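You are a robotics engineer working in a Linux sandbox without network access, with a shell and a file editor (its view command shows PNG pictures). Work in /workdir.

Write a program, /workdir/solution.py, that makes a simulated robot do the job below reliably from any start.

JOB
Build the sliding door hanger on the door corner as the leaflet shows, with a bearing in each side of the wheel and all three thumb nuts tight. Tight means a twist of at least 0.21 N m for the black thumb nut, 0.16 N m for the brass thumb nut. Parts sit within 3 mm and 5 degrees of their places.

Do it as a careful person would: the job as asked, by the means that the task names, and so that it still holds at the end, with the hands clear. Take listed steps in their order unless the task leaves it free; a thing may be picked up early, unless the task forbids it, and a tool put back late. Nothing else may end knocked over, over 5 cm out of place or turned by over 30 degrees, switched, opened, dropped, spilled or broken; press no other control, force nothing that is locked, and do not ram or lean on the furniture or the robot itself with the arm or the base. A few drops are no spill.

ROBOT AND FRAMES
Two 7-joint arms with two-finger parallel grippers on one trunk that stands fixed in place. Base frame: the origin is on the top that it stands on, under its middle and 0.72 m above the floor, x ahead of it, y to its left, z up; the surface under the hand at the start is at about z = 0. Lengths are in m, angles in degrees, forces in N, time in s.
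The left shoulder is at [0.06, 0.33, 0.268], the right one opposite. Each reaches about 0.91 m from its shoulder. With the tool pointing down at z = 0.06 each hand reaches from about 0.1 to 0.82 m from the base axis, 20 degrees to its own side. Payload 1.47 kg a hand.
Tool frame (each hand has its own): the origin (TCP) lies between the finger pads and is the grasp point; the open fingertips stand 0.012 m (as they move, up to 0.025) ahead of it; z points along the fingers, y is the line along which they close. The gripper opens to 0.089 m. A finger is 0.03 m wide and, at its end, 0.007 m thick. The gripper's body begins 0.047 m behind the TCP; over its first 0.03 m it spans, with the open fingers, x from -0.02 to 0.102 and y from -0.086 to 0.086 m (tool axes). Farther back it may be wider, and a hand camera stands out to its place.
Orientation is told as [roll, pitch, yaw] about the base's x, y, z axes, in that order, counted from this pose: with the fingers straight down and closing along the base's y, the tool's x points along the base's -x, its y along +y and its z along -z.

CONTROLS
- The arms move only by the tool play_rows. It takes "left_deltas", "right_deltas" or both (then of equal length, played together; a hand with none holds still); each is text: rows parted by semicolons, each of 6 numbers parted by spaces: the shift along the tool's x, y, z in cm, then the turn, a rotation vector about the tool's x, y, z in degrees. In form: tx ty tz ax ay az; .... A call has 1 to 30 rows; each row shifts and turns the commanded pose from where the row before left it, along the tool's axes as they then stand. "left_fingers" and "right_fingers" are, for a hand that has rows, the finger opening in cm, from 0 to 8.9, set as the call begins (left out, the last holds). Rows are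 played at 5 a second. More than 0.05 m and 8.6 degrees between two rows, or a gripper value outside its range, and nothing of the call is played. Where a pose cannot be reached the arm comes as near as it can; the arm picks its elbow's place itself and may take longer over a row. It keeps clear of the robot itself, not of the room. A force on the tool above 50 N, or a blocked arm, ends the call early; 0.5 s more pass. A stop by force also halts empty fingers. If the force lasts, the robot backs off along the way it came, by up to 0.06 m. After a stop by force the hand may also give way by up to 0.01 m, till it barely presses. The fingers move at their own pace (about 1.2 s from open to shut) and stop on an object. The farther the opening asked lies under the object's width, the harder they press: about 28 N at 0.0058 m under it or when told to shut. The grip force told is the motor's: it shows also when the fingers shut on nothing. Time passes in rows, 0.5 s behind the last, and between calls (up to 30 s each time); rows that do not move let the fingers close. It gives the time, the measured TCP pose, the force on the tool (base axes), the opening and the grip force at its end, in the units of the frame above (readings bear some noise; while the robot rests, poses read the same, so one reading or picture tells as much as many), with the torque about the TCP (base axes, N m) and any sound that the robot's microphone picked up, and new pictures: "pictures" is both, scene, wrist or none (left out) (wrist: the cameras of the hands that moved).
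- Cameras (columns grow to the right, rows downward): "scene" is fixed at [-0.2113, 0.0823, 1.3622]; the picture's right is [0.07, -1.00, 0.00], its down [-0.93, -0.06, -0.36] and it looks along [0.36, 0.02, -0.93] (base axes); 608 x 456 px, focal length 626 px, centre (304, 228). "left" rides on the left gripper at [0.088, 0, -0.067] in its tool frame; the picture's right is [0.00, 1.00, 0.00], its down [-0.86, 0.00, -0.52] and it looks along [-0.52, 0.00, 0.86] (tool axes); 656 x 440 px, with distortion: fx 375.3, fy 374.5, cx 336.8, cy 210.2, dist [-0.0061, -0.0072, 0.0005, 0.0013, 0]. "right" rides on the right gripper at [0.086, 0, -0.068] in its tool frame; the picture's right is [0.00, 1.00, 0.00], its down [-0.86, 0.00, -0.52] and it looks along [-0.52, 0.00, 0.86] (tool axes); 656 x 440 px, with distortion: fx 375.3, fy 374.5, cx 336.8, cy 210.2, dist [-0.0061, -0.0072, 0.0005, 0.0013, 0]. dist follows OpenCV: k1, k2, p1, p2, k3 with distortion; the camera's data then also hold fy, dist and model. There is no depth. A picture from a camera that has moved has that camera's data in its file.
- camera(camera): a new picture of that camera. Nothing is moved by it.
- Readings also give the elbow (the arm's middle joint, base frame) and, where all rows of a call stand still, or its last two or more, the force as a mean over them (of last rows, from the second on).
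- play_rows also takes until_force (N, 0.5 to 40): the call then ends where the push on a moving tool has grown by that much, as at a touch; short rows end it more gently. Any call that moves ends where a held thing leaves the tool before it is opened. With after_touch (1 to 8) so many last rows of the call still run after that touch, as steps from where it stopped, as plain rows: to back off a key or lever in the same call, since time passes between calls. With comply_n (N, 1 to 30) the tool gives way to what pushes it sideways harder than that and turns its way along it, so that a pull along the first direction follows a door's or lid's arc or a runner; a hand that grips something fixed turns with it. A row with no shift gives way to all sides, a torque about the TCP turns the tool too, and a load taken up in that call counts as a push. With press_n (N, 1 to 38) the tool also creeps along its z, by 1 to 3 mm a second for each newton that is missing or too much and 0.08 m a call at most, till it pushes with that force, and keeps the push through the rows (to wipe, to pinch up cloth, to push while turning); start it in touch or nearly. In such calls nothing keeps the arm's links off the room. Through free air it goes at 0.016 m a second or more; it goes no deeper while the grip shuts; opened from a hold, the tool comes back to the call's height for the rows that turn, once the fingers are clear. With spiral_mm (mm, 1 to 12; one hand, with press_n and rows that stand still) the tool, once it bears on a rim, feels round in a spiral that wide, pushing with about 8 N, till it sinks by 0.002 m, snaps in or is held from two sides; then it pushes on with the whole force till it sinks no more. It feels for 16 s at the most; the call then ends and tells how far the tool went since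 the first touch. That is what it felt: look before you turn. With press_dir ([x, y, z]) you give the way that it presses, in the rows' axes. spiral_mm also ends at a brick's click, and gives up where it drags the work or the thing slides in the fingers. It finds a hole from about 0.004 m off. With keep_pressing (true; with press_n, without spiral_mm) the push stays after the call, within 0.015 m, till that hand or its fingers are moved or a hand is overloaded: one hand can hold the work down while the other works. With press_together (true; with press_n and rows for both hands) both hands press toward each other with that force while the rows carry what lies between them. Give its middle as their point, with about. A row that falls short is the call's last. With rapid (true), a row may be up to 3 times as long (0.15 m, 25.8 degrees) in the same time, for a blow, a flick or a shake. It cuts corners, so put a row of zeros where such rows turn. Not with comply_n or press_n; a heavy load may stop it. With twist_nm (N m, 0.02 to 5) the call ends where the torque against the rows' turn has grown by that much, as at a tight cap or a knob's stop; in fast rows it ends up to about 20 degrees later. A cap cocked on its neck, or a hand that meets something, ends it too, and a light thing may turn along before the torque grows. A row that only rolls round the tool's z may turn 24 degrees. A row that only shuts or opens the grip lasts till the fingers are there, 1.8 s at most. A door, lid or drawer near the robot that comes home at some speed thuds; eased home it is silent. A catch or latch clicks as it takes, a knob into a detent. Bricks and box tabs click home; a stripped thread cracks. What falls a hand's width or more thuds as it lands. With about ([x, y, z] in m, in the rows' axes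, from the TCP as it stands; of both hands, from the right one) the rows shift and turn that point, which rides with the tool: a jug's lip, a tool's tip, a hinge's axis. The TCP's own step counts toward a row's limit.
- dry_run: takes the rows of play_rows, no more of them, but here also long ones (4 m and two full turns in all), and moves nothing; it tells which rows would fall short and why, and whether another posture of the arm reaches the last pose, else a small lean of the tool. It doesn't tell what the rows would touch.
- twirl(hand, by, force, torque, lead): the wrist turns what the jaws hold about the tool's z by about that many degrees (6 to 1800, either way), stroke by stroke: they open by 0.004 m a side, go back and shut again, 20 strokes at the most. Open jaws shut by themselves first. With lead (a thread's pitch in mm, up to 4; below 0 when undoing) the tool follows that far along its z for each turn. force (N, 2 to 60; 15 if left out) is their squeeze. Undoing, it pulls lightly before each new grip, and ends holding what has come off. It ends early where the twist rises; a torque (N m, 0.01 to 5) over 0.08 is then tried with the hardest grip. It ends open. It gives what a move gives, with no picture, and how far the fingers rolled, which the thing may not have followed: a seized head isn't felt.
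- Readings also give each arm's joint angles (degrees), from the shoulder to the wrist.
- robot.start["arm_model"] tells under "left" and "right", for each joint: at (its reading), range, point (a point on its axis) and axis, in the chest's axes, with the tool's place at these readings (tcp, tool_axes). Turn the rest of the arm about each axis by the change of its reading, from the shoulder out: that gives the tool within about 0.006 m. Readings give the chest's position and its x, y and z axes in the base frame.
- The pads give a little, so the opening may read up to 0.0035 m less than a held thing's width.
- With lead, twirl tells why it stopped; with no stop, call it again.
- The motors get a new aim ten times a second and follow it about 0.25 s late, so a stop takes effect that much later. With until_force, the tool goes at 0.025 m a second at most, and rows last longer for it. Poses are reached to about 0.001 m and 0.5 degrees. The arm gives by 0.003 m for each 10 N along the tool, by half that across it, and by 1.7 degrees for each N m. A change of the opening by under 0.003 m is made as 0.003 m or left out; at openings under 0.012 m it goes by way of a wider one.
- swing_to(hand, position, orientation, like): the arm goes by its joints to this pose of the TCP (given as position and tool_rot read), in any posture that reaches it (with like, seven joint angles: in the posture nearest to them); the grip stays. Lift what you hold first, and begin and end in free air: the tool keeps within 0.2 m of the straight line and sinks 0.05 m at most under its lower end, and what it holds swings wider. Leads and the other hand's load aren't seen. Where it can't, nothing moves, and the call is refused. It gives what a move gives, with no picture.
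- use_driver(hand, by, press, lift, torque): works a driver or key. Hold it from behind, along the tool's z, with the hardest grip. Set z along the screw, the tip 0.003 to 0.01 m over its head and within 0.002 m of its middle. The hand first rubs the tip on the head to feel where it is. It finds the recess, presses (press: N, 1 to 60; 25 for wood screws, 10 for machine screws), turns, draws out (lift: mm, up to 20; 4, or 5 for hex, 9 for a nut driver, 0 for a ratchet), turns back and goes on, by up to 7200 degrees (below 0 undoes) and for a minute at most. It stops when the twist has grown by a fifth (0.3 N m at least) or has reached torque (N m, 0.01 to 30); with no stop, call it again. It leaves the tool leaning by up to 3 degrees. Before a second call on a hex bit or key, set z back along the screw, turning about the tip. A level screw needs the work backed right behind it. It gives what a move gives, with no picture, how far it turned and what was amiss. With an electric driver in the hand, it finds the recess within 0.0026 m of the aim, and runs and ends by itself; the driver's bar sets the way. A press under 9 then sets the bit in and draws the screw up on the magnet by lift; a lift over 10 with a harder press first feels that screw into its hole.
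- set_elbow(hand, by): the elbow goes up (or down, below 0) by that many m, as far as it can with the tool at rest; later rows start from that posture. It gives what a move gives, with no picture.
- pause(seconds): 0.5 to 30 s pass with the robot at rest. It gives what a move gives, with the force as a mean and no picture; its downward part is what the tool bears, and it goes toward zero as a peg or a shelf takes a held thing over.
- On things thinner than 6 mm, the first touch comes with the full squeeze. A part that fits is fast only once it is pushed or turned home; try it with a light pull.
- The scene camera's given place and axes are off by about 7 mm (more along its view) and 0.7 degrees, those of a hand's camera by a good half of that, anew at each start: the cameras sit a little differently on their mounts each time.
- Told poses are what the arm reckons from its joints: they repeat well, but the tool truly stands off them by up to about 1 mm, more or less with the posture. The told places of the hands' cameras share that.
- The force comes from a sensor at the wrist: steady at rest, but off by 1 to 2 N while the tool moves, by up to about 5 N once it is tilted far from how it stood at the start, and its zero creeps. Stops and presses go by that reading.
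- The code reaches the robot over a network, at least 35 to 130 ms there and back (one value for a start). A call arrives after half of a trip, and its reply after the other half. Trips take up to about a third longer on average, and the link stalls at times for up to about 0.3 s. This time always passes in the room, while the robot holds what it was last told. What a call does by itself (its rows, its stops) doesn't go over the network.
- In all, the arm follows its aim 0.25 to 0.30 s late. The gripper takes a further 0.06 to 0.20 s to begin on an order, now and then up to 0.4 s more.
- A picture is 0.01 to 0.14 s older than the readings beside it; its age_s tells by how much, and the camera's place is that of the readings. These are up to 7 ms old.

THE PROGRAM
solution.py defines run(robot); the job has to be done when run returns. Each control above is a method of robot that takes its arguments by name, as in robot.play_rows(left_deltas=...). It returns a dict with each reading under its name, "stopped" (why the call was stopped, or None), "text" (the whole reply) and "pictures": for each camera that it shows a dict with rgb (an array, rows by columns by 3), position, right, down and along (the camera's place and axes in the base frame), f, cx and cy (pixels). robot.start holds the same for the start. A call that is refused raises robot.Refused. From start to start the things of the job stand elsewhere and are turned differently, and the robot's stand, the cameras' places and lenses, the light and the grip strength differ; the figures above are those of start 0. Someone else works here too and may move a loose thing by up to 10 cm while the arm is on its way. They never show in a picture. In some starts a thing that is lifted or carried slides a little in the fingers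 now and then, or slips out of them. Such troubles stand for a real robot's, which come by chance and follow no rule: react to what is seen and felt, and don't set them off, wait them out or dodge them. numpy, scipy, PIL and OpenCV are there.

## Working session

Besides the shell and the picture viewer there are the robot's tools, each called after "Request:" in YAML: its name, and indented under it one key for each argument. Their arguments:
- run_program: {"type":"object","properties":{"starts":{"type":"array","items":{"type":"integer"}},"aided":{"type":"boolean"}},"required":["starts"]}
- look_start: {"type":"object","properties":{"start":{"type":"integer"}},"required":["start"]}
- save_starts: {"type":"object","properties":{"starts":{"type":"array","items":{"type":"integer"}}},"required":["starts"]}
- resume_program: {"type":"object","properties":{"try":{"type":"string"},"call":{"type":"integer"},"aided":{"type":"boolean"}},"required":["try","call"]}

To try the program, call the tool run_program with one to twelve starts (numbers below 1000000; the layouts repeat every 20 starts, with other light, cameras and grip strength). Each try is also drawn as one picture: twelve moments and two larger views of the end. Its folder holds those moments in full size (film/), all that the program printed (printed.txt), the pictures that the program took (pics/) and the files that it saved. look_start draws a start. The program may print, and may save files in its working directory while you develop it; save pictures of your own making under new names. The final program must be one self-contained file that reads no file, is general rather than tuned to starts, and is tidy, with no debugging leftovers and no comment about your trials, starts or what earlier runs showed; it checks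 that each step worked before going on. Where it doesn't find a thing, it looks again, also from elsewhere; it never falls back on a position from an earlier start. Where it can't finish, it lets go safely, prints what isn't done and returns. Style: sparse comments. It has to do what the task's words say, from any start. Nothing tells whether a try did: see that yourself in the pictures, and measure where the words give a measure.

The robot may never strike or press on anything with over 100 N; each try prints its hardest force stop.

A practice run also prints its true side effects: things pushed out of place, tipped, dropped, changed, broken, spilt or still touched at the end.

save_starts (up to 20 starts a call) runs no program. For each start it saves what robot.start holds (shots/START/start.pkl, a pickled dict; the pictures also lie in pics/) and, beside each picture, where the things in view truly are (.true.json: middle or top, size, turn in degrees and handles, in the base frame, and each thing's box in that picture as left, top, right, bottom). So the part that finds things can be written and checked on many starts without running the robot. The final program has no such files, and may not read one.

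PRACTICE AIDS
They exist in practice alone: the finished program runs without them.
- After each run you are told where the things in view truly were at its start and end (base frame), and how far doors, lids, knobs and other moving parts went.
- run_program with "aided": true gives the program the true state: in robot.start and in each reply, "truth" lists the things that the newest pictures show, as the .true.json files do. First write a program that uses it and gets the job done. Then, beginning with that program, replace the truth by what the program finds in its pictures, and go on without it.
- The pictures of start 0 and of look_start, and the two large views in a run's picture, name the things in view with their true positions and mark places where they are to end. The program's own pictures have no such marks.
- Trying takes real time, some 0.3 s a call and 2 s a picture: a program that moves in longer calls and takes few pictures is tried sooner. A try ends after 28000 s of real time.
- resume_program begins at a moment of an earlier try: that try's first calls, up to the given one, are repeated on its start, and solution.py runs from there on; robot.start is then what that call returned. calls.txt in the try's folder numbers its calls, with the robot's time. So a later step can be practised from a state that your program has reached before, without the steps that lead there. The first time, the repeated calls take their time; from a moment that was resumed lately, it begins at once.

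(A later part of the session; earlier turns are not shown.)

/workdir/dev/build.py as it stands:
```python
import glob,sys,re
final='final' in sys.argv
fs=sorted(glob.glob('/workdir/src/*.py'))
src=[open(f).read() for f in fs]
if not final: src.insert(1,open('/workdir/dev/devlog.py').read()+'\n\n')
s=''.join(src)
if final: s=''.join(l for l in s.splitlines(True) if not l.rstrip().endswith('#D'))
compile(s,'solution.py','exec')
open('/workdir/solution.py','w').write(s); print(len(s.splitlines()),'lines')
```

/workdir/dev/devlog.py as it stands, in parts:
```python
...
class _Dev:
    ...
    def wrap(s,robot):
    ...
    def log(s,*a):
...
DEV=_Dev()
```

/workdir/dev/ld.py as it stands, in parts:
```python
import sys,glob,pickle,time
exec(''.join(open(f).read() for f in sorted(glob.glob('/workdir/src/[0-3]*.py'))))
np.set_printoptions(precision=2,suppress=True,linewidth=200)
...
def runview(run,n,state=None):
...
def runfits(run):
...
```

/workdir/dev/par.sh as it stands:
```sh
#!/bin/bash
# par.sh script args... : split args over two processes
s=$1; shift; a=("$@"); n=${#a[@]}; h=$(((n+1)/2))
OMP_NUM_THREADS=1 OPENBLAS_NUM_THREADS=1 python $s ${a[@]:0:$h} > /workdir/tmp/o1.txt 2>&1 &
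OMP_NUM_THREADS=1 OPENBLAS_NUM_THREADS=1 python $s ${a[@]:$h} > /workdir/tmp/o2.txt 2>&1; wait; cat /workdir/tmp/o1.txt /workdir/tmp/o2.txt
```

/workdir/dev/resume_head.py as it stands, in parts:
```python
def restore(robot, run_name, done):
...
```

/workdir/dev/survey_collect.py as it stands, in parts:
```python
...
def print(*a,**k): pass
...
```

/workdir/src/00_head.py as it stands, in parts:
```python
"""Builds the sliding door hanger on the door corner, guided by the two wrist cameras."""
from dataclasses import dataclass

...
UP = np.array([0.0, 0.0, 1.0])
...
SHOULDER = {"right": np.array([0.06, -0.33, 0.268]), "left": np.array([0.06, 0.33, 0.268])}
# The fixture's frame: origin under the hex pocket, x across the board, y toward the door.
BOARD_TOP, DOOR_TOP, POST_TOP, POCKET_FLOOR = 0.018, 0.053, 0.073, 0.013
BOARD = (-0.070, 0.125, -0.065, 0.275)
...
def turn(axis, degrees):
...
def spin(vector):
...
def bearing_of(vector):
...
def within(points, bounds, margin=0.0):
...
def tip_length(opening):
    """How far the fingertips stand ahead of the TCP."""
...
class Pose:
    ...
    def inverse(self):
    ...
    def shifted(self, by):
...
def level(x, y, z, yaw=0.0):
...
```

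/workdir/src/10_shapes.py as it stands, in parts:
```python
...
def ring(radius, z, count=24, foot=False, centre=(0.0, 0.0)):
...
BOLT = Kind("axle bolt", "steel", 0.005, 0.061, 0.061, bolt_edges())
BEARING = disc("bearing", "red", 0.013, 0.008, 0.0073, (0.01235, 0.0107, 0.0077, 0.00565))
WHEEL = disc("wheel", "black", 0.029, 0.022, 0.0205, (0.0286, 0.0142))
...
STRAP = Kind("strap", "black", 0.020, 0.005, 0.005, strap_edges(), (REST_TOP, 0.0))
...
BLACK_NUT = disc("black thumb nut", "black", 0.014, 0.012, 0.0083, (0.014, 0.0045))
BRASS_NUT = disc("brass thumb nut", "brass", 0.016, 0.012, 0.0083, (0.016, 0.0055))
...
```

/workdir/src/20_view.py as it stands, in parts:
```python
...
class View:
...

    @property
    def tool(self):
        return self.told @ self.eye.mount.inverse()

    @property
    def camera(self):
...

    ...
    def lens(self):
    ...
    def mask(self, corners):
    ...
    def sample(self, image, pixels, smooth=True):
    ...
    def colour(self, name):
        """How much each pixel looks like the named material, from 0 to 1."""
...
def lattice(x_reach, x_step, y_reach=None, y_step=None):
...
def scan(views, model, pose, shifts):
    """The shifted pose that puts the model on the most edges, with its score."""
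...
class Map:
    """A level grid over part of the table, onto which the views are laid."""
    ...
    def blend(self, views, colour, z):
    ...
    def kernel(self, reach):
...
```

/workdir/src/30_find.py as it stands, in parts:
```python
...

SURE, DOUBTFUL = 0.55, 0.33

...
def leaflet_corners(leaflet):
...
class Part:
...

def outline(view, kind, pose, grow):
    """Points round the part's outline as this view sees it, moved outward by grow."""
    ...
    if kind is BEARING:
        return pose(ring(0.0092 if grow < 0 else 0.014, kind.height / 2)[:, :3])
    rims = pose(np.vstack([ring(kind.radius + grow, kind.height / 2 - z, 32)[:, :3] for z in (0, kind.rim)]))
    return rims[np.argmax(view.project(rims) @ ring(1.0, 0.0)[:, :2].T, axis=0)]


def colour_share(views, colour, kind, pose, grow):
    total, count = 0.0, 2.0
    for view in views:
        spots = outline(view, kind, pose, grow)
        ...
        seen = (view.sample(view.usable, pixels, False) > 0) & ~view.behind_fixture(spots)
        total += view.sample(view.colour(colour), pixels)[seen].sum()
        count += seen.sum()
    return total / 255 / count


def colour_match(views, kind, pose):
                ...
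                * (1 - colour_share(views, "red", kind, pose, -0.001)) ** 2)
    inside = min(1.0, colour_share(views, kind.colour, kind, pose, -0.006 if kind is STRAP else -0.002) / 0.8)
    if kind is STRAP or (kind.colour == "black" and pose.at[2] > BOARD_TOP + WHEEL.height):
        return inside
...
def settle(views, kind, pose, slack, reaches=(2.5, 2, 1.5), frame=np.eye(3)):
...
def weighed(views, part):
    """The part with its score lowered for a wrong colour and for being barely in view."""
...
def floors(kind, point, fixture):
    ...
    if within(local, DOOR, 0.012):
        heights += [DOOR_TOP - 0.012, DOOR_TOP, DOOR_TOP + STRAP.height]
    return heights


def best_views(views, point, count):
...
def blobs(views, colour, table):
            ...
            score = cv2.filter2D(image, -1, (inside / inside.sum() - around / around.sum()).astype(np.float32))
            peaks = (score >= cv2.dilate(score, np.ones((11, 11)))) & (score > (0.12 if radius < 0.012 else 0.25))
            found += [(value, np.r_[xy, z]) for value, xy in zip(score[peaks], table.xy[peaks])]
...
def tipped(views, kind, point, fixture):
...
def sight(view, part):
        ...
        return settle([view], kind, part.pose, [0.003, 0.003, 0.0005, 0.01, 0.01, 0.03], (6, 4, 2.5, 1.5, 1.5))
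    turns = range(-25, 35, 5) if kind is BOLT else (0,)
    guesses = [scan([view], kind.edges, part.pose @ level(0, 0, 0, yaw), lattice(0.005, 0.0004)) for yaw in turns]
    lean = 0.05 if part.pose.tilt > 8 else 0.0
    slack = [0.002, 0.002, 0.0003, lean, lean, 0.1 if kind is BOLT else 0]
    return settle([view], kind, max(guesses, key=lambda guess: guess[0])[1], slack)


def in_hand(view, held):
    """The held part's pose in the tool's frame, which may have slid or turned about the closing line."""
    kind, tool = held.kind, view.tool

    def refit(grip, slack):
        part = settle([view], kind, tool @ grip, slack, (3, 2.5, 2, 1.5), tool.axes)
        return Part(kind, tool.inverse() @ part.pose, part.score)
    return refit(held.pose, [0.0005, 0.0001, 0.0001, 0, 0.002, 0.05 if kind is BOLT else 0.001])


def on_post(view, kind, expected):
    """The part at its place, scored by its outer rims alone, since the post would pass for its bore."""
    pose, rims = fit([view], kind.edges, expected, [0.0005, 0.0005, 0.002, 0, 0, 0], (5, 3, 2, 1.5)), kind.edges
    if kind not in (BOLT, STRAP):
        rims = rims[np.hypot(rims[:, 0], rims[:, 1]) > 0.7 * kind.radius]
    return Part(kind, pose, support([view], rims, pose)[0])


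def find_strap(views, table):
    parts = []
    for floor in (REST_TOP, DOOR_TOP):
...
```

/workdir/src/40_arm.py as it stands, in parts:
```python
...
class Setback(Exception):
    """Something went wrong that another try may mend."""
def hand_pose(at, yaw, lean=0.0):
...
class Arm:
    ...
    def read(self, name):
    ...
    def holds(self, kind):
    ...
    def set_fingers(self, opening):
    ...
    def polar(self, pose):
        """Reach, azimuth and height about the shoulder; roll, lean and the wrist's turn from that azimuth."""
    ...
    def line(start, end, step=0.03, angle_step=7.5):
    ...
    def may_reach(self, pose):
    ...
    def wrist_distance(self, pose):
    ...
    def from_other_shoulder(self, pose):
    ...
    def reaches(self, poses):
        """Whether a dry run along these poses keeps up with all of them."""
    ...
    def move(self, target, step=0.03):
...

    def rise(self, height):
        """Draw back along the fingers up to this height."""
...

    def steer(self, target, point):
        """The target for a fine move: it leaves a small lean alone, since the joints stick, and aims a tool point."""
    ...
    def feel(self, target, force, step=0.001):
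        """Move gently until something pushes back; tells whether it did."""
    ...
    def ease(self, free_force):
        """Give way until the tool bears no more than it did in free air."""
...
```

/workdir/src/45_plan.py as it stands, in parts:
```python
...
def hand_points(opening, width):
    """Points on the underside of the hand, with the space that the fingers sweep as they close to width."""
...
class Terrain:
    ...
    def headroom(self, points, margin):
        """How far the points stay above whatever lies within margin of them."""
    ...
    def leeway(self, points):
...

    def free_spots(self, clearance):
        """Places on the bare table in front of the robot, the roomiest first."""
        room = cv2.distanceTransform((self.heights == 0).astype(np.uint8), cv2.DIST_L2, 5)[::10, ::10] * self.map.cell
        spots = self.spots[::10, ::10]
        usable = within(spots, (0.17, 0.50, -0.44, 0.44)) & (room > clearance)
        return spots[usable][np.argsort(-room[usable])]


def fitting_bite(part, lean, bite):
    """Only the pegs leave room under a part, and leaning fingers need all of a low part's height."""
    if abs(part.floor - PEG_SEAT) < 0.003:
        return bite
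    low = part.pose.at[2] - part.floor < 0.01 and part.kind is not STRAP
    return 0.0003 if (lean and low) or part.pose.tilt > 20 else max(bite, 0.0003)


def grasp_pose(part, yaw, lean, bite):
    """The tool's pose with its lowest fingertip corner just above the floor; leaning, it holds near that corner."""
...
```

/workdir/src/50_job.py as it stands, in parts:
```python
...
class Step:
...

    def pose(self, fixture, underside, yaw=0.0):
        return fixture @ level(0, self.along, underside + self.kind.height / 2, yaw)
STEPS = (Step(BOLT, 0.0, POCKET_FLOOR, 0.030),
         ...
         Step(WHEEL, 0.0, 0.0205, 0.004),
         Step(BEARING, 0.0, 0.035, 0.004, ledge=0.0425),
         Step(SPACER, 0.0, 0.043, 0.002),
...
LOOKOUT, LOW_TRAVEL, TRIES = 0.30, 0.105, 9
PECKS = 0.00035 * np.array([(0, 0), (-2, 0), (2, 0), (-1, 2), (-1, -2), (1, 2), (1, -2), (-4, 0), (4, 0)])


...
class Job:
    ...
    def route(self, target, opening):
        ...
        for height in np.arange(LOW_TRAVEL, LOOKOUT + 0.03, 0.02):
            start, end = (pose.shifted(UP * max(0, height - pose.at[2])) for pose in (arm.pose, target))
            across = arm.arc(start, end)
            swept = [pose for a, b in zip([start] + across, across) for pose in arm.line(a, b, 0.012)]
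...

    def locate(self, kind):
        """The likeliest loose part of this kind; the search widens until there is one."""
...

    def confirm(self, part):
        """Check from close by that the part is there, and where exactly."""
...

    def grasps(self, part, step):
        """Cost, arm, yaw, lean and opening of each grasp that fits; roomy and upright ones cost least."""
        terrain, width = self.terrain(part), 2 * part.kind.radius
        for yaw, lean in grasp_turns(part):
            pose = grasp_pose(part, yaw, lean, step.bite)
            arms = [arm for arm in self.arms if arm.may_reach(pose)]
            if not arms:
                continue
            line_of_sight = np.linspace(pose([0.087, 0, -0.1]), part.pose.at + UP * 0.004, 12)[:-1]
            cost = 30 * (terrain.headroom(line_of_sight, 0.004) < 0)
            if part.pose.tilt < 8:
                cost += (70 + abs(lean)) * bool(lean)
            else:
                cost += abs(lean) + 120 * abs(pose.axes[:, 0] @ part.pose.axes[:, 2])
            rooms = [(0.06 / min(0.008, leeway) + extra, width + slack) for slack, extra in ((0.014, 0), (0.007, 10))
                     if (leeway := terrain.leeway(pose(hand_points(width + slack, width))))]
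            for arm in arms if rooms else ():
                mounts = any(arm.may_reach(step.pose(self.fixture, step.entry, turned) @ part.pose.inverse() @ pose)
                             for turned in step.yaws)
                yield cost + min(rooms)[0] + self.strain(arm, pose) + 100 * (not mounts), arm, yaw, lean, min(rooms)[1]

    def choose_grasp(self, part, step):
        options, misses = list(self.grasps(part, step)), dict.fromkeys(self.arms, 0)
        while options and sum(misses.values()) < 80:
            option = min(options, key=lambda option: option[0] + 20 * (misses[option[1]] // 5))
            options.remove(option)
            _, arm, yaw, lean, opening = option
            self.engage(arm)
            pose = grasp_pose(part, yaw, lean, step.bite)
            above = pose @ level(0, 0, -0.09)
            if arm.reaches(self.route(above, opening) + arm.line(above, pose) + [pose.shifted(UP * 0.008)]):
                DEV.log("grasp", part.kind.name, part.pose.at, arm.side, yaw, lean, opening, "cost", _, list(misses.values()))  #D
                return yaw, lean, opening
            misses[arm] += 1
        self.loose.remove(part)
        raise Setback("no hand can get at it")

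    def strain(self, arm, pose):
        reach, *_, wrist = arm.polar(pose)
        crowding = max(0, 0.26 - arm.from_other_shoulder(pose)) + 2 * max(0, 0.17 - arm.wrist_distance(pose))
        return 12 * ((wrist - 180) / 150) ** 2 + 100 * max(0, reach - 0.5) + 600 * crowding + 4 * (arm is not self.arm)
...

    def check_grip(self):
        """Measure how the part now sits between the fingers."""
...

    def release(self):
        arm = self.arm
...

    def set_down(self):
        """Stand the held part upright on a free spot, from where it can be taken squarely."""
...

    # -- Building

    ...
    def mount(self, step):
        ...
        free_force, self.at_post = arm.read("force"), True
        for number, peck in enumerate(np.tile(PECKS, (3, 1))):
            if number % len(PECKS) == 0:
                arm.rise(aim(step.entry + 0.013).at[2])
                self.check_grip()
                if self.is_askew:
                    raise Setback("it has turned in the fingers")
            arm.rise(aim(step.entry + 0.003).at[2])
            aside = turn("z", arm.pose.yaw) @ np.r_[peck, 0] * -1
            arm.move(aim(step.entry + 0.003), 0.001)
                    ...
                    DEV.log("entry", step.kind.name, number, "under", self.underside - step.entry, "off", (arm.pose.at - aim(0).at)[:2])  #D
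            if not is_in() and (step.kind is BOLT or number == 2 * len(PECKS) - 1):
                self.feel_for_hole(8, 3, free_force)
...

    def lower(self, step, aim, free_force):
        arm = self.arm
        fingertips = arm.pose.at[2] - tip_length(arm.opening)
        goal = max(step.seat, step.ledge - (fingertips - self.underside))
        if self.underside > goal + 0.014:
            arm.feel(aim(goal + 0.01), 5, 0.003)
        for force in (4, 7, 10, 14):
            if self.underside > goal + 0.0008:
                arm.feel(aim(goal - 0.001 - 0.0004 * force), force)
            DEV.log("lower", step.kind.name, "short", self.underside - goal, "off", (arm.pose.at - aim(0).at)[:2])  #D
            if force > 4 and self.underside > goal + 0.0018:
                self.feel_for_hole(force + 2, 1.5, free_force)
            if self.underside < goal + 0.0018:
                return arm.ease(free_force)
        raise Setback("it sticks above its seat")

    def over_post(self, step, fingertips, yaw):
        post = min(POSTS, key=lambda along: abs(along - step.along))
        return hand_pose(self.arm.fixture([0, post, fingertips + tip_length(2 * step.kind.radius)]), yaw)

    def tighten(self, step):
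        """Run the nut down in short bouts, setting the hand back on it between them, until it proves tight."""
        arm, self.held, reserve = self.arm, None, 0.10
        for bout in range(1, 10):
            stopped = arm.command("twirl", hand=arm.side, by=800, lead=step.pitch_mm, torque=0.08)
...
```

View /workdir/tmp/a.png

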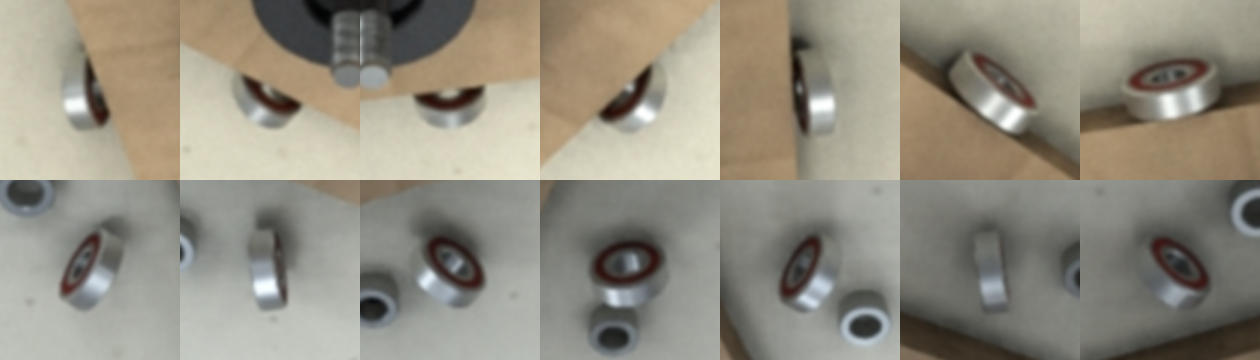

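```bash
cd /workdir && cat > dev/sub.py <<'E'
def sub(fn,a,b,n=1):
    fn='/workdir/src/'+{'0':'00_head','1':'10_shapes','2':'20_view','3':'30_find','4':'40_arm','45':'45_plan','5':'50_job'}[fn]+'.py'
    s=open(fn).read(); assert a in s,(fn,a); open(fn,'w').write(s.replace(a,b) if n==0 else s.replace(a,b,n))
def between(fn,a,b,new):
    fn='/workdir/src/'+{'0':'00_head','1':'10_shapes','2':'20_view','3':'30_find','4':'40_arm','45':'45_plan','5':'50_job'}[fn]+'.py'
    s=open(fn).read(); i=s.index(a); j=s.index(b,i+1); open(fn,'w').write(s[:i]+new+s[j:])
E
python - <<'E'
exec(open('/workdir/dev/sub.py').read())
sub('3','''        return pose(ring(0.0092 if grow < 0 else 0.014, kind.height / 2)[:, :3])
''','''        return pose(ring(0.0092 if grow < 0 else 0.014, np.sign(facing(view, pose)) * kind.height / 2)[:, :3])
''')
sub('3','''def outline(view,''','''def facing(view, pose):
    """How squarely the view looks at the top face, from -1 to 1."""
    sight_line = view.camera.at - pose.at
    return sight_line @ pose.axes[:, 2] / np.linalg.norm(sight_line)


def outline(view,''')
sub('3','''        total += view.sample(view.colour(colour), pixels)[seen].sum()
        count += seen.sum()
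''','''        weight = min(1.0, 4 * facing(view, pose) ** 2) if kind is BEARING else 1.0
        total += weight * view.sample(view.colour(colour), pixels)[seen].sum()
        count += weight * seen.sum()
''')
E
cat > tmp/e2.py <<'E'
exec(open('/workdir/dev/ld.py').read())
for run,at,rng in (('022_start149',(0.365,-0.196,0.013),(0,99)),('023_start159',(0.398,-0.176,0.013),(0,99)),('021_start149',(0.365,-0.196,0.013),(172,179)),('021_start149',(0.365,-0.196,0.013),(180,226))):
    ns=[n for n in sorted(int(f[-8:-4]) for f in glob.glob('/workdir/runs/%s/v*.pkl'%run)) if rng[0]<n<rng[1]]
    vs=[runview(run,n) for n in ns]; T=Map(at[0]-.24,at[0]+.24,at[1]-.24,at[1]+.24)
    S=pickle.load(open('/workdir/runs/%s/state00.pkl'%run,'rb'))
    for v in vs: v.mask(leaflet_corners(Pose(*S['leaflet'])))
    for z in (0.008,0.023):
        image=T.blend(vs,'red',z); radius=0.011
        distance = np.linalg.norm(T.kernel(radius + 0.014), axis=2)
        inside, around = distance <= radius, (distance > radius + 0.004) & (distance < radius + 0.014)
        score = cv2.filter2D(image, -1, (inside / inside.sum() - around / around.sum()).astype(np.float32))
        peaks = (score >= cv2.dilate(score, np.ones((11, 11)))) & (score>0.003)
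        print(z,sorted([(round(float(s),3),np.round((xy-at[:2])*1e3).tolist()) for s,xy in zip(score[peaks],T.xy[peaks])])[::-1][:5])
    near=best_views(vs,np.array(at),5)
    p=tipped(near,BEARING,np.array(at)+[.004,-.003,0],vs[0].fixture); print(p.pose.at*1e3,p.pose.axes[:,2],p.score,weighed(near,p).score,colour_share(near,'red',BEARING,p.pose,-1),colour_share(near,'red',BEARING,p.pose,1))
E
python tmp/e2.py
```

```text
0.008 [(0.059, [0.0, -4.0]), (0.019, [0.0, 62.0]), (0.01, [-36.0, 76.0]), (0.009, [-20.0, 86.0]), (0.005, [-156.0, 212.0])]
0.023 [(0.047, [0.0, -4.0]), (0.035, [-12.0, 72.0]), (0.005, [-152.0, 52.0]), (0.004, [-162.0, 152.0]), (0.003, [-170.0, 236.0])]
[ 364.32 -196.25   12.86] [-0.02 -1.    0.  ] 0.5791256815330731 0.3642091554535954 0.5061288726540862 0.002980954749834007
0.008 [(0.492, [-126.0, -64.0]), (0.077, [-2.0, 0.0]), (0.012, [176.0, 196.0]), (0.004, [208.0, -104.0])]
0.023 [(0.238, [-118.0, -64.0]), (0.04, [10.0, 8.0]), (0.012, [170.0, 182.0]), (0.005, [200.0, -86.0]), (0.003, [-174.0, 214.0])]
[ 397.57 -175.37   13.  ] [-0.82 -0.57 -0.01] 0.6264837900639172 0.5503042391246616 0.7031073211877266 0.00027467580780840924
0.008 [(0.027, [0.0, 2.0]), (0.027, [0.0, 0.0]), (0.027, [0.0, -2.0]), (0.027, [0.0, -4.0]), (0.026, [-8.0, 74.0])]
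0.023 [(0.036, [-14.0, 72.0]), (0.018, [2.0, 8.0]), (0.018, [2.0, 6.0]), (0.018, [2.0, 4.0]), (0.018, [2.0, 2.0])]
[ 364.35 -196.92   13.21] [ 0.01  1.   -0.02] 0.5580857161876315 0.14797788032148548 0.21212208236733945 0.0
0.008 [(0.042, [2.0, -2.0]), (0.016, [-18.0, 54.0]), (0.015, [-2.0, 68.0]), (0.013, [-4.0, 52.0]), (0.004, [-146.0, 196.0])]
0.023 [(0.039, [-10.0, 68.0]), (0.029, [-2.0, -4.0]), (0.003, [-138.0, 194.0])]
[ 364.28 -196.11   12.17] [-0.01 -1.   -0.02] 0.5704814874250205 0.06469510172368553 0.09078893415523227 0.00036038898906105317
```

```bash
cd /workdir && python - <<'E'
exec(open('/workdir/dev/sub.py').read())
between('3','def facing(','def outline(','''def facing(view, pose):
    """How many pixels a millimetre on the top face spans at the least; below 0 if the underside shows."""
    sight_line = view.camera.at - pose.at
    return 0.001 * view.lens[0, 0] * (sight_line @ pose.axes[:, 2]) / (sight_line @ sight_line)


''')
sub('3','''def colour_share(views, colour, kind, pose, grow):
    total, count = 0.0, 2.0
''','''def colour_share(views, colour, kind, pose, grow, if_unseen=0.0):
    total, count = 2.0 * 255 * if_unseen, 2.0
''')
sub('3','''weight = min(1.0, 4 * facing(view, pose) ** 2) if''','''weight = np.clip(4 * abs(facing(view, pose)) - 2, 0, 1) if''')
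sub('3','''    inside = min(1.0, colour_share(views, kind.colour, kind, pose, -0.006 if kind is STRAP else -0.002) / 0.8)
''','''    full = 0.8 if pose.tilt < 50 else 0.6
    inside = min(1.0, colour_share(views, kind.colour, kind, pose, -0.006 if kind is STRAP else -0.002, 0.45) / full)
''')
sub('3','''(score > (0.12 if radius < 0.012 else 0.25))''','''(score > {"red": 0.015, "steel": 0.12}.get(colour, 0.25))''')
between('3','def in_hand(','def on_post(','''def in_hand(view, held):
    """The held part's pose in the tool's frame; it may have slid along the pads or turned between them."""
    kind, tool = held.kind, view.tool
    pose, roll = tool @ held.pose, 0.05 if kind is BOLT else 0.001

    def refit(guess, slack):
        return settle([view], kind, guess, [slack[0], 0.0001, slack[1], 0, slack[2], roll], (3, 2.5, 2, 1.5), tool.axes)
    seen = refit(pose, (0.0005, 0.0001, 0.002))
    sunk = scan([view], kind.edges, pose, -UP * np.arange(0, 0.02, 0.0003)[:, None])[1]
    shifts = (lattice(0.008, 0.0005, 0.01, 0.0005)[:, [0, 2, 1]] + [0, 0, 0.007]) @ tool.axes.T
    guesses = [scan([view], kind.edges, Pose(pose.at, spin(tool.axes[:, 1] * angle) @ pose.axes), shifts)
               for angle in np.radians(np.arange(-30, 31, 3))]
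    for other in (refit(sunk, (0.0002, 0.001, 0.002)),
                  refit(max(guesses, key=lambda guess: guess[0])[1], (0.001, 0.001, 0.03))):
        if other.score > 1.25 * seen.score + 0.05:
            seen = other
    return Part(kind, tool.inverse() @ seen.pose, seen.score)


''')
E
python tmp/e2.py | grep -v "^0.0"
cat > tmp/e3.py <<'E'
exec(open('/workdir/dev/ld.py').read())
for run in sys.argv[1:]:
    run='021_start'+run
    for n,tag,kind,new,old in runfits(run):
        if tag!='held': continue
        v=runview(run,n); v.fixture=None; T=v.tool; out=[]
        for d,a in (((0,0,0),0),((0,0,-.002),0),((0,0,-.004),0),((0,0,-.008),0),((.004,0,-.002),0),((0,0,0),12)):
            g=T.inverse()@old; g=Pose(g.at+(np.array(d) if d[0] else -T.axes.T@UP*d[2]),turn('y',a)@g.axes)
            p=in_hand(v,Part(kind,g,1)); e=(p.pose.at-(T.inverse()@new).at)*1e3
            out+=[e[0],e[2],p.pose.tilt-(T.inverse()@new).tilt]
        print(run[-3:],n,kind.name.replace(' ','_'),*np.round(out,1))
E
time dev/par.sh tmp/e3.py 150 151 152 153 156 157 > tmp/e3.txt; cat > tmp/e4.py <<'E'
import numpy as np,collections
D=collections.defaultdict(list)
for l in open('/workdir/tmp/e3.txt'):
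    w=l.split(); D[w[2]].append(list(map(float,w[3:])))
    if np.abs(D[w[2]][-1][:3]).max()>0.5: print('switch',l[:50])
for k,v in D.items():
    v=np.abs(np.array(v)).reshape(len(v),-1,3); bad=(v[...,0]>1.2)|(v[...,1]>1.5)|(v[...,2]>3)
    print(k,len(v),'bad',bad.sum(0),'med x',np.median(v[...,0],0),'z',np.median(v[...,1],0))
E
python tmp/e4.py
```

```text
[ 364.32 -196.25   12.86] [-0.02 -1.    0.  ] 0.5791256815330731 0.5727811021129781 0.5469729436196136 0.0
[ 397.57 -175.37   13.  ] [-0.82 -0.57 -0.01] 0.6264837900639172 0.6264837900639172 0.7669497526741641 0.0
[ 364.35 -196.92   13.21] [ 0.01  1.   -0.02] 0.5580857161876315 0.4185642871407236 0.0 0.0
[ 364.28 -196.11   12.17] [-0.01 -1.   -0.02] 0.5704814874250205 0.4278611155687654 0.0 0.0
switch 150 80 axle_bolt 7.0 16.5 29.4 0.4 -2.0 0.1 1.7 -3
switch 157 136 wheel -0.1 6.9 0.1 -0.1 6.9 0.1 -0.1 6.9 0
switch 157 138 wheel -0.2 6.8 0.0 -0.2 6.8 0.0 -0.2 6.8 0
axle_bolt 14 bad [ 1 14  7  4 14 14] med x [0.   1.2  0.65 0.5  3.75 2.4 ] z [0.   2.   1.65 0.65 2.95 2.6 ]
bearing 28 bad [0 4 0 0 1 1] med x [0.  0.2 0.2 0.2 0.4 0.4] z [0.  0.2 0.2 0.2 0.5 0.5]
wheel 14 bad [2 4 2 2 6 6] med x [0.   0.15 0.15 0.15 0.6  0.6 ] z [0.   0.25 0.25 0.25 0.8  0.8 ]
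spacer 12 bad [0 8 0 0 7 9] med x [0.   1.7  0.2  0.2  1.05 1.15] z [0.   1.9  0.25 0.25 1.15 1.55]
strap 10 bad [0 0 0 0 6 0] med x [0.   0.1  0.1  0.1  3.4  0.25] z [0.   0.05 0.05 0.05 0.2  0.1 ]
brass_washer 10 bad [ 0  4  0  0 10 10] med x [0.   0.2  0.1  0.1  3.15 4.6 ] z [0.   0.3  0.15 0.15 3.25 4.95]
black_washer 22 bad [ 0 12  0  0 20 19] med x [0.   1.55 0.1  0.1  3.2  3.55] z [0.   1.9  0.15 0.2  3.3  3.7 ]
black_thumb_nut 21 bad [ 0 12  0  0  5  3] med x [0.  1.4 0.1 0.1 0.9 0.9] z [0.  1.4 0.1 0.1 0.9 0.8]
brass_thumb_nut 11 bad [ 0 10  0  0  6  5] med x [0.  1.5 0.2 0.2 1.4 1.1] z [0.  1.9 0.2 0.2 1.  1. ]
real	0m57.357s
user	1m29.385s
sys	0m0.642s
```

```bash
cd /workdir && python - <<'E'
exec(open('/workdir/dev/sub.py').read())
between('3','def in_hand(','def on_post(','''def in_hand(view, held):
    """The held part's pose in the tool's frame; it may have sunk along the pads or turned between them."""
    kind, tool = held.kind, view.tool
    pose, roll = tool @ held.pose, 0.05 if kind is BOLT else 0.001

    def refit(guess, across, along, turned):
        return settle([view], kind, guess, [across, 0.0001, along, 0, turned, roll], (3, 2.5, 2, 1.5), tool.axes)
    sunk = scan([view], kind.edges, pose, -UP * np.arange(0, 0.02, 0.0003)[:, None])[1]
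    seen = refit(pose, 0.0005, 0.0001, 0.002)
    for other in (refit(sunk, 0.0002, 0.001, 0.002), refit(pose, 0.001, 0.0005, 0.1)):
        if other.score > 1.25 * seen.score + 0.05:
            seen = other
    return Part(kind, tool.inverse() @ seen.pose, seen.score)


''')
sub('3','''    slack = [0.002, 0.002, 0.0003, lean, lean, 0.1 if kind is BOLT else 0]
''','''    slack = [0.002, 0.002, 0.0003, lean, lean, 0.1 if kind is BOLT else lean]
''')
sub('3','''    turns = range(-25, 35, 5) if kind is BOLT else (0,)
''','''    turns = range(-25, 35, 5) if kind is BOLT else (0,)
''')
sub('3','''        heights += [DOOR_TOP - 0.012, DOOR_TOP, DOOR_TOP + STRAP.height]
''','''        heights += [DOOR_TOP - 0.012, DOOR_TOP, DOOR_TOP + STRAP.height]
    if 0.012 < np.hypot(*local[:2]) < WHEEL.radius + 0.005:
        heights.append(WHEEL_TOP)
''')
sub('0','''BOARD_TOP, DOOR_TOP, POST_TOP, POCKET_FLOOR = 0.018, 0.053, 0.073, 0.013''','''BOARD_TOP, DOOR_TOP, POST_TOP, POCKET_FLOOR, WHEEL_TOP = 0.018, 0.053, 0.073, 0.013, 0.0425''')
sub('5','ledge=0.0425','ledge=WHEEL_TOP')

# arm
between('4','    def rise(','    def steer(','''    def drawn_in(self, pose):
        """The pose, moved toward the shoulder if the arm would be stretched there."""
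        inward = (SHOULDER[self.side] - pose.at) * [1, 1, 0]
        return pose.shifted(inward / np.linalg.norm(inward) * max(0.0, self.wrist_distance(pose) - 0.625))

    def rise(self, height):
        """Draw back along the fingers up to this height."""
        if self.pose.at[2] < height - 0.002:
            back = (height - self.pose.at[2]) / min(-0.5, self.pose.axes[2, 2])
            self.move(self.drawn_in(self.pose @ level(0, 0, back)))

''')
sub('5','''            start, end = (pose.shifted(UP * max(0, height - pose.at[2])) for pose in (arm.pose, target))
''','''            start, end = (arm.drawn_in(pose.shifted(UP * max(0, height - pose.at[2]))) for pose in (arm.pose, target))
''')

# plan
between('45','    def free_spots(','def fitting_bite(','''    def free_spots(self, clearance):
        """Places on the bare table in front of the robot."""
        room = cv2.distanceTransform((self.heights == 0).astype(np.uint8), cv2.DIST_L2, 5)[::10, ::10] * self.map.cell
        spots = self.spots[::10, ::10]
        return spots[within(spots, (0.17, 0.50, -0.50, 0.50)) & (room > clearance)]


@dataclass
class Grasp:
    """The hand's yaw and lean, how far it holds the part off the pads' middle, and its opening on the way."""
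    yaw: float
    lean: float = 0.0
    shift: float = 0.0
    opening: float = 0.0


''')
s=open('/workdir/src/45_plan.py').read(); i=s.index('def grasp_pose(')
open('/workdir/src/45_plan.py','w').write(s[:i]+'''def grasp_pose(part, grasp, bite):
    """The tool's pose with its lowest fingertip corner just above the floor; leaning, it holds near that corner."""
    kind, axes = part.kind, hand_pose((0, 0, 0), grasp.yaw, grasp.lean).axes
    aim = part.pose([0, 0, 0.015 if kind is BOLT and part.pose.tilt < 20 else 0])
    corner_height, slope = part.floor + fitting_bite(part, grasp.lean, bite), max(abs(axes[2, 0]), 1e-6)
    inset = (aim[2] - corner_height) * (0.45 / slope + 0.55 * slope)
    aim = aim + (np.sign(axes[2, 0]) * max(0.0, 0.015 - inset) + grasp.shift) * axes[:, 0]
    corner = aim[2] + tip_length(2 * kind.radius) * axes[2, 2] - 0.015 * slope
    return Pose(aim + axes[:, 2] * (corner_height - corner) / axes[2, 2], axes)


def square_grasps(part):
    """The grasps in which the fingers close squarely on the part."""
    if part.kind is STRAP:
        yaws, leans = part.pose.yaw + np.array([90, 270]), (-8, 8, -13, 13, -18, 18, -23, 23)
    elif part.pose.tilt < 8:
        yaws, leans = range(0, 360, 10), (-8, -15, -20, -25, -30, -34)
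    else:
        yaws = bearing_of(part.pose.axes[:, 2]) + np.array([0, 180])
        leans = (-34, -30, -20, -10, 10, 20, 30, 40, 50, 55, 60)
    shifts = (0.0,) if part.kind in (BOLT, STRAP) else (0.0, -0.009, 0.009)
    return ([Grasp(yaw, 0, shift) for yaw in yaws for shift in shifts]
            + [Grasp(yaw, lean) for yaw in yaws for lean in leans])


def righting(kind, axis):
    """The hand's lean that best stands up a part with this axis in the tool's frame, and the tilt that remains."""
    options = []
    for side in (1,) if kind in (BOLT, BLACK_NUT, BRASS_NUT) else (1, -1):
        wanted = np.degrees(np.arctan2(side * axis[0], -side * axis[2]))
        lean = np.clip(wanted, -34, 60 if kind is BOLT else 45)
        options.append((lean, abs(wanted - lean)))
    return min(options, key=lambda option: option[1])
''')

# job
between('5','    def locate(','    def confirm(','''    def known(self, kind, least):
        return sorted((p for p in self.loose if p.kind is kind and p.score > least), key=lambda part: -part.score)

    def inspect(self, place, kind):
        """Look over a place, and harder if a part of this kind is still missing."""
        views = self.look_near(place)
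        self.take_stock(views, place)
        if len(self.known(kind, CLEAR)) < sum(step.kind is kind for step in STEPS[len(self.done):]):
            self.take_stock(views + self.look_slantwise(place), place, kind)

    def locate(self, kind):
        """The likeliest loose part of this kind; the search widens until one is seen clearly."""
        place, self.last_place = self.last_place, None
        if place is not None:
            self.inspect(place, kind)
        for stations in (None, SURVEY, WIDE_SURVEY):
            if stations and not self.known(kind, CLEAR):
                self.take_stock(self.tour(stations), tipped_kind=kind)
            for part in self.known(kind, DOUBTFUL)[:3]:
                if not self.known(kind, CLEAR):
                    self.inspect(part.pose.at, kind)
        if not self.known(kind, DOUBTFUL):
            raise Unfinished(f"no {kind.name} was found")
        return self.known(kind, DOUBTFUL)[0]

''')
sub('3','SURE, DOUBTFUL = 0.55, 0.33','SURE, CLEAR, DOUBTFUL = 0.55, 0.46, 0.33')
between('5','    def grasps(','    def check_grip(','''    def grasps(self, part, step):
        """Cost, arm and grasp for each grasp that fits; roomy and upright ones cost least."""
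        kind, terrain, width = part.kind, self.terrain(part), 2 * part.kind.radius
        for grasp in square_grasps(part):
            pose = grasp_pose(part, grasp, step.bite)
            arms = [arm for arm in self.arms if arm.may_reach(pose)]
            tilt_left = righting(kind, part.pose.axes[:, 2] @ pose.axes)[1]
            if not arms or tilt_left > (10 if kind is BOLT else 50):
                continue
            rooms = [(0.06 / min(0.008, leeway) + extra, width + slack) for slack, extra in ((0.014, 0), (0.007, 10))
                     if (leeway := terrain.leeway(pose(hand_points(width + slack, width))))]
            if not rooms:
                continue
            cost, grasp.opening = min(rooms)
            line_of_sight = np.linspace(pose([0.087, 0, -0.1]), part.pose.at + UP * 0.004, 12)[:-1]
            cost += 30 * (terrain.headroom(line_of_sight, 0.004) < 0) + 25 * bool(grasp.shift) + abs(grasp.lean)
            grip = Part(kind, pose.inverse() @ part.pose, 1.0)
            for arm in arms:
                direct = step.accepts(grip) and any(
                    arm.may_reach(step.pose(self.fixture, step.entry, yaw) @ grip.pose.inverse()) for yaw in step.yaws)
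                yield cost + tilt_left / 2 + self.strain(arm, pose) + 80 * (not direct), arm, grasp

    def choose_grasp(self, part, step):
        options, misses = list(self.grasps(part, step)), dict.fromkeys(self.arms, 0)
        while options and sum(misses.values()) < 80:
            option = min(options, key=lambda option: option[0] + 20 * (misses[option[1]] // 5))
            options.remove(option)
            _, arm, grasp = option
            self.engage(arm)
            pose = grasp_pose(part, grasp, step.bite)
            above = pose @ level(0, 0, -0.09)
            if arm.reaches(self.route(above, grasp.opening) + arm.line(above, pose) + [pose.shifted(UP * 0.008)]):
                DEV.log("grasp", part.kind.name, part.pose.at, arm.side, grasp.yaw, grasp.lean, grasp.shift, grasp.opening, "cost", _, list(misses.values()))  #D
                return grasp
            misses[arm] += 1
        self.loose.remove(part)
        raise Setback("no hand can get at it")

    def strain(self, arm, pose):
        reach, *_, wrist = arm.polar(pose)
        crowding = max(0, 0.26 - arm.from_other_shoulder(pose)) + 2 * max(0, 0.17 - arm.wrist_distance(pose))
        return 12 * ((wrist - 180) / 150) ** 2 + 100 * max(0, reach - 0.5) + 600 * crowding + 4 * (arm is not self.arm)

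    def pick(self, part, step):
        kind, grasp = part.kind, self.choose_grasp(part, step)
        bite = fitting_bite(part, grasp.lean, step.bite)
        arm, first_yaw, top = self.arm, part.pose.yaw, 2 * (part.pose.at[2] - part.floor) - bite

        def aim(back):
            follow = wrap(part.pose.yaw - first_yaw) if kind is STRAP else 0.0
            return grasp_pose(part, replace(grasp, yaw=grasp.yaw + follow), bite) @ level(0, 0, -back)
        self.travel(aim(0.09), grasp.opening)
        self.confirm(part)
        arm.move(aim(top + 0.025))
        self.confirm(part)
        arm.move(aim(top + 0.006), 0.004)
        self.last_place = part.pose.at
        self.loose.remove(part)
        on_floor = abs(bite) < 0.0005
        if arm.feel(arm.steer(aim(-0.003 * on_floor), [0, 0, 0.022]), 4, 0.001 if on_floor else 0.0015):
            if arm.pose.at[2] > aim(0).at[2] + 0.003:
                raise Setback("the fingers met something on their way down")
            arm.move(arm.pose.shifted(UP * (0.0006 if on_floor else 0.0015)))
        arm.set_fingers(2 * kind.radius - 0.008)
        if not arm.holds(kind):
            raise Setback("the fingers did not close on it")
        grip = arm.pose.inverse() @ part.pose
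        self.held = Part(kind, Pose(grip.at * [1, 0, 1], grip.axes), part.score)
        if kind is not BOLT and part.pose.tilt < 8:
            quarter = 90 * round(grip.yaw / 90) if kind is STRAP else 0
            self.held.pose.axes = hand_pose((0, 0, 0), 0, grasp.lean).axes.T @ turn("z", -quarter)
        lifted = arm.pose.shifted(UP * 0.008)
        arm.follow(arm.line(arm.pose, lifted, 0.003) + arm.line(lifted, lifted @ level(0, 0, -0.05), 0.015))
        self.check_grip()

''')
sub('0','from dataclasses import dataclass','from dataclasses import dataclass, replace')
between('5','''    @property
    def is_askew''','    def release(','')
sub('5','''    def pose(self, fixture, underside''','''    def accepts(self, held):
        """Whether the part can be mounted as it sits in the fingers."""
        centred = abs(held.pose.at[0]) < 0.003 or not self.tight
        return centred and held.pose.tilt < (26 if self.kind is STRAP else 7)

    def pose(self, fixture, underside''')
sub('5','''                if self.is_askew:
                    raise''','''                if not step.accepts(self.held):
                    raise''')
sub('5','''                    if self.is_askew:
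''','''                    if not step.accepts(self.held):
''')
between('5','    def set_down(','    # -- Building','''    def resting_poses(self, lean):
        """Poses in which the leaning hand lowers what it holds onto a free spot, the handiest first."""
        arm, body = self.arm, self.body(self.arm.opening)
        spots = [spot for spot in self.terrain().free_spots(0.05)
                 if 0.26 < arm.polar(hand_pose(spot, 0))[0] < 0.48 and arm.from_other_shoulder(level(*spot)) > 0.26]
        spots.sort(key=lambda spot: np.linalg.norm(spot - arm.pose.at))
        poses = []
        for yaw in range(0, 360, 20):
            hand = hand_pose((0, 0, 0), yaw, lean)
            offset = np.r_[hand(self.held.pose.at)[:2], hand(body)[:, 2].min()]
            poses += [hand.shifted(spot - offset) for spot in spots[:160:2]]
        poses = [pose for pose in poses if arm.may_reach(pose) and arm.may_reach(pose @ level(0, 0, -0.14))]
        return sorted(poses, key=lambda pose: self.strain(arm, pose) + 30 * np.linalg.norm(pose.at - arm.pose.at))

    def set_down(self):
        """Stand the held part on a free spot, or let it tip flat there, so that it can be taken squarely."""
        arm, kind, terrain = self.arm, self.held.kind, self.terrain()
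        lean, tilt_left = righting(kind, self.held.pose.axes[:, 2])
        body = self.body(arm.opening + 0.01)
        for pose in self.resting_poses(lean):
            above = pose.shifted(UP * 0.012)
            if (terrain.leeway(pose.shifted(UP * 0.003)(body)) >= 0.016
                    and arm.reaches(self.route(above, arm.opening) + [pose] + arm.line(pose, pose @ level(0, 0, -0.1)))):
                break
        else:
            raise Unfinished(f"there is no free spot for the {kind.name}")
        self.travel(above)
        arm.feel(pose.shifted(UP * -0.008), 3)
        rest = arm.pose @ self.held.pose
        self.release()
        self.last_place = rest.at
        if tilt_left < 5 and kind is not STRAP:
            self.last_place = None
            self.loose.append(Part(kind, level(*rest.at[:2], kind.height / 2, rest.yaw), 1.0))

''')
sub('5','''PECKS = 0.00035 * np.array([(0, 0), (-2, 0), (2, 0), (-1, 2), (-1, -2), (1, 2), (1, -2), (-4, 0), (4, 0)])
''','''
# Offsets at which a part is tried on its post; the camera is least sure along the tool's x.
PECKS = sorted(((0.0007 * (i + j % 2 / 2), 0.0006 * j, 0.0) for i in range(-6, 6) for j in range(-2, 3)),
               key=lambda offset: np.hypot(offset[0], 2.1 * offset[1]))[:36]
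''')
sub('5','''        for number, peck in enumerate(np.tile(PECKS, (3, 1))):
            if number % len(PECKS) == 0:
''','''        for number, peck in enumerate(PECKS[:5] if step.kind is BOLT else PECKS):
            if number % 9 == 0:
''')
sub('5','''np.r_[peck, 0] * -1''','''peck''')
sub('5','''number == 2 * len(PECKS) - 1)''','''number % 18 == 17)''')
between('5','    def lower(','    def over_post(','''    def lower(self, step, aim, free_force):
        arm = self.arm

        def goal():
            fingertips = arm.pose.at[2] - tip_length(arm.opening)
            return max(step.seat, step.ledge - (fingertips - self.underside))

        def is_down():
            return self.underside < goal() + 0.0018
        if self.underside > goal() + 0.014:
            arm.feel(aim(goal() + 0.01), 5, 0.003)
        for force in (4, 7, 10, 14):
            if self.underside > goal() + 0.0008:
                arm.feel(aim(goal() - 0.001 - 0.0004 * force), force)
            DEV.log("lower", step.kind.name, "short", self.underside - goal(), "off", (arm.pose.at - aim(0).at)[:2])  #D
            if force > 4 and not is_down():
                self.check_grip()
            if force > 4 and not is_down():
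                self.feel_for_hole(force + 2, 1.5, free_force)
            if is_down():
                return arm.ease(free_force)
        raise Setback("it sticks above its seat")

''')
E
python - <<'E'
exec(''.join(open(f).read() for f in sorted(__import__('glob').glob('/workdir/src/*.py'))))
print(np.round(np.array(PECKS)[:,:2]*1e3,2).tolist())
a=Arm.__new__(Arm); a.side='left'; print(a.wrist_distance(hand_pose((0.2939,-0.2311,0.0783),79.9,-29.7)),a.wrist_distance(hand_pose((0.3188,-0.2528,0.1147),140,-19.5)))
E
cat > tmp/b2.py <<'E'
def run(robot):
    job=restore(robot,0,0)
    job.last_place=job.arm.pose.at*[1,1,0]
    kind=STEPS[len(job.done)].kind
    job.loose.remove(job.known(kind,0)[0])
    for k in range(NSTEPS): job.carry_out(STEPS[len(job.done)])
NSTEPS=1
E
python dev/resume.py 021_start149 3 tmp/b2.py
```

```text
[[0.0, 0.0], [-0.7, 0.0], [0.7, 0.0], [-0.35, -0.6], [-0.35, 0.6], [0.35, -0.6], [0.35, 0.6], [-1.4, 0.0], [1.4, 0.0], [-1.05, -0.6], [-1.05, 0.6], [1.05, -0.6], [1.05, 0.6], [-2.1, 0.0], [2.1, 0.0], [-1.75, -0.6], [-1.75, 0.6], [1.75, -0.6], [1.75, 0.6], [0.0, -1.2], [0.0, 1.2], [-0.7, -1.2], [-0.7, 1.2], [0.7, -1.2], [0.7, 1.2], [-2.45, -0.6], [-2.45, 0.6], [2.45, -0.6], [2.45, 0.6], [-2.8, 0.0], [2.8, 0.0], [-1.4, -1.2], [-1.4, 1.2], [1.4, -1.2], [1.4, 1.2], [-2.1, -1.2]]
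0.6482465826176582 0.6485089185631329
1604 lines
resume at call 159
```

Request:
resume_program:
  try: "021_start149"
  call: 171
  aided: true

```text
start 149: the program crashed; ended at 1866 s after 705 calls; force stops 3, the hardest at 63 N; side effects: none; picture: runs/024_start149/film.png
truly, at the start (base frame, m): axle bolt middle [0.099, -0.22, 0.03], turned -177.0 degrees; ball bearing middle [0.508, -0.11, 0.004], turned 70.0 degrees; ball bearing middle [0.366, -0.274, 0.004], turned -5.0 degrees; grooved wheel middle [0.316, -0.393, 0.011], turned -106.0 degrees; steel spacer middle [0.49, -0.277, 0.005], turned -30.0 degrees; hanger strap middle [0.213, -0.064, 0.021], turned -83.0 degrees; black washer middle [0.298, 0.331, 0.024], turned -88.0 degrees; black washer middle [0.3, 0.271, 0.024], turned -88.0 degrees; brass washer middle [0.302, 0.211, 0.024], turned -88.0 degrees; black thumb nut middle [0.166, 0.143, 0.006], turned -172.0 degrees; black thumb nut middle [0.154, 0.349, 0.006], turned -23.0 degrees; brass thumb nut middle [0.486, 0.307, 0.006], turned 75.0 degrees; leaflet middle [0.651, 0.002, 0.133], turned -91.0 degrees; strap rest middle [0.213, -0.064, 0.009], turned -83.0 degrees; washer board middle [0.34, 0.272, 0.014], turned -88.0 degrees
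truly, at the end (base frame, m): ball bearing middle [0.352, -0.123, 0.074], turned -21.0 degrees; grooved wheel middle [0.351, -0.125, 0.031], turned -96.0 degrees; steel spacer middle [0.49, -0.277, 0.005], turned -30.0 degrees; hanger strap middle [0.213, -0.064, 0.021], turned -83.0 degrees; black washer middle [0.298, 0.331, 0.024], turned -88.0 degrees; black washer middle [0.3, 0.271, 0.024], turned -88.0 degrees; brass washer middle [0.302, 0.211, 0.024], turned -88.0 degrees; black thumb nut middle [0.166, 0.143, 0.006], turned -172.0 degrees; black thumb nut middle [0.154, 0.349, 0.006], turned -23.0 degrees; brass thumb nut middle [0.486, 0.307, 0.006], turned 75.0 degrees; washer board middle [0.34, 0.272, 0.014], turned -88.0 degrees; tape measure middle [0.68, 0.45, 0.033], turned -101.0 degrees
bearing: it is not where it was seen
bearing: stopped in row 7 (left hand): the force on the tool passed its limit at 62 N (the readings are from after the stop); the commanded pose is now the measured one
bearing: the left hand fell short of its aim
bearing: stopped in row 7 (left hand): the force on the tool passed its limit at 63 N (the readings are from after the stop); the commanded pose is now the measured one
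bearing: the left hand fell short of its aim
bearing: no hand can get at it
bearing: stopped in row 14 (left hand): the force on the tool passed its limit at 60 N (the readings are from after the stop); the commanded pose is now the measured one
bearing: the left hand fell short of its aim
bearing: it is not where it was seen
Traceback (most recent call last):
  File "solution.py", line 1633, in run
    for k in range(NSTEPS): job.carry_out(STEPS[len(job.done)])
                            ~~~~~~~~~~~~~^^^^^^^^^^^^^^^^^^^^^^
  File "solution.py", line 1579, in carry_out
    raise Unfinished(f"the {step.kind.name} could not be fitted")
<run_path>.Unfinished: the bearing could not be fitted
```

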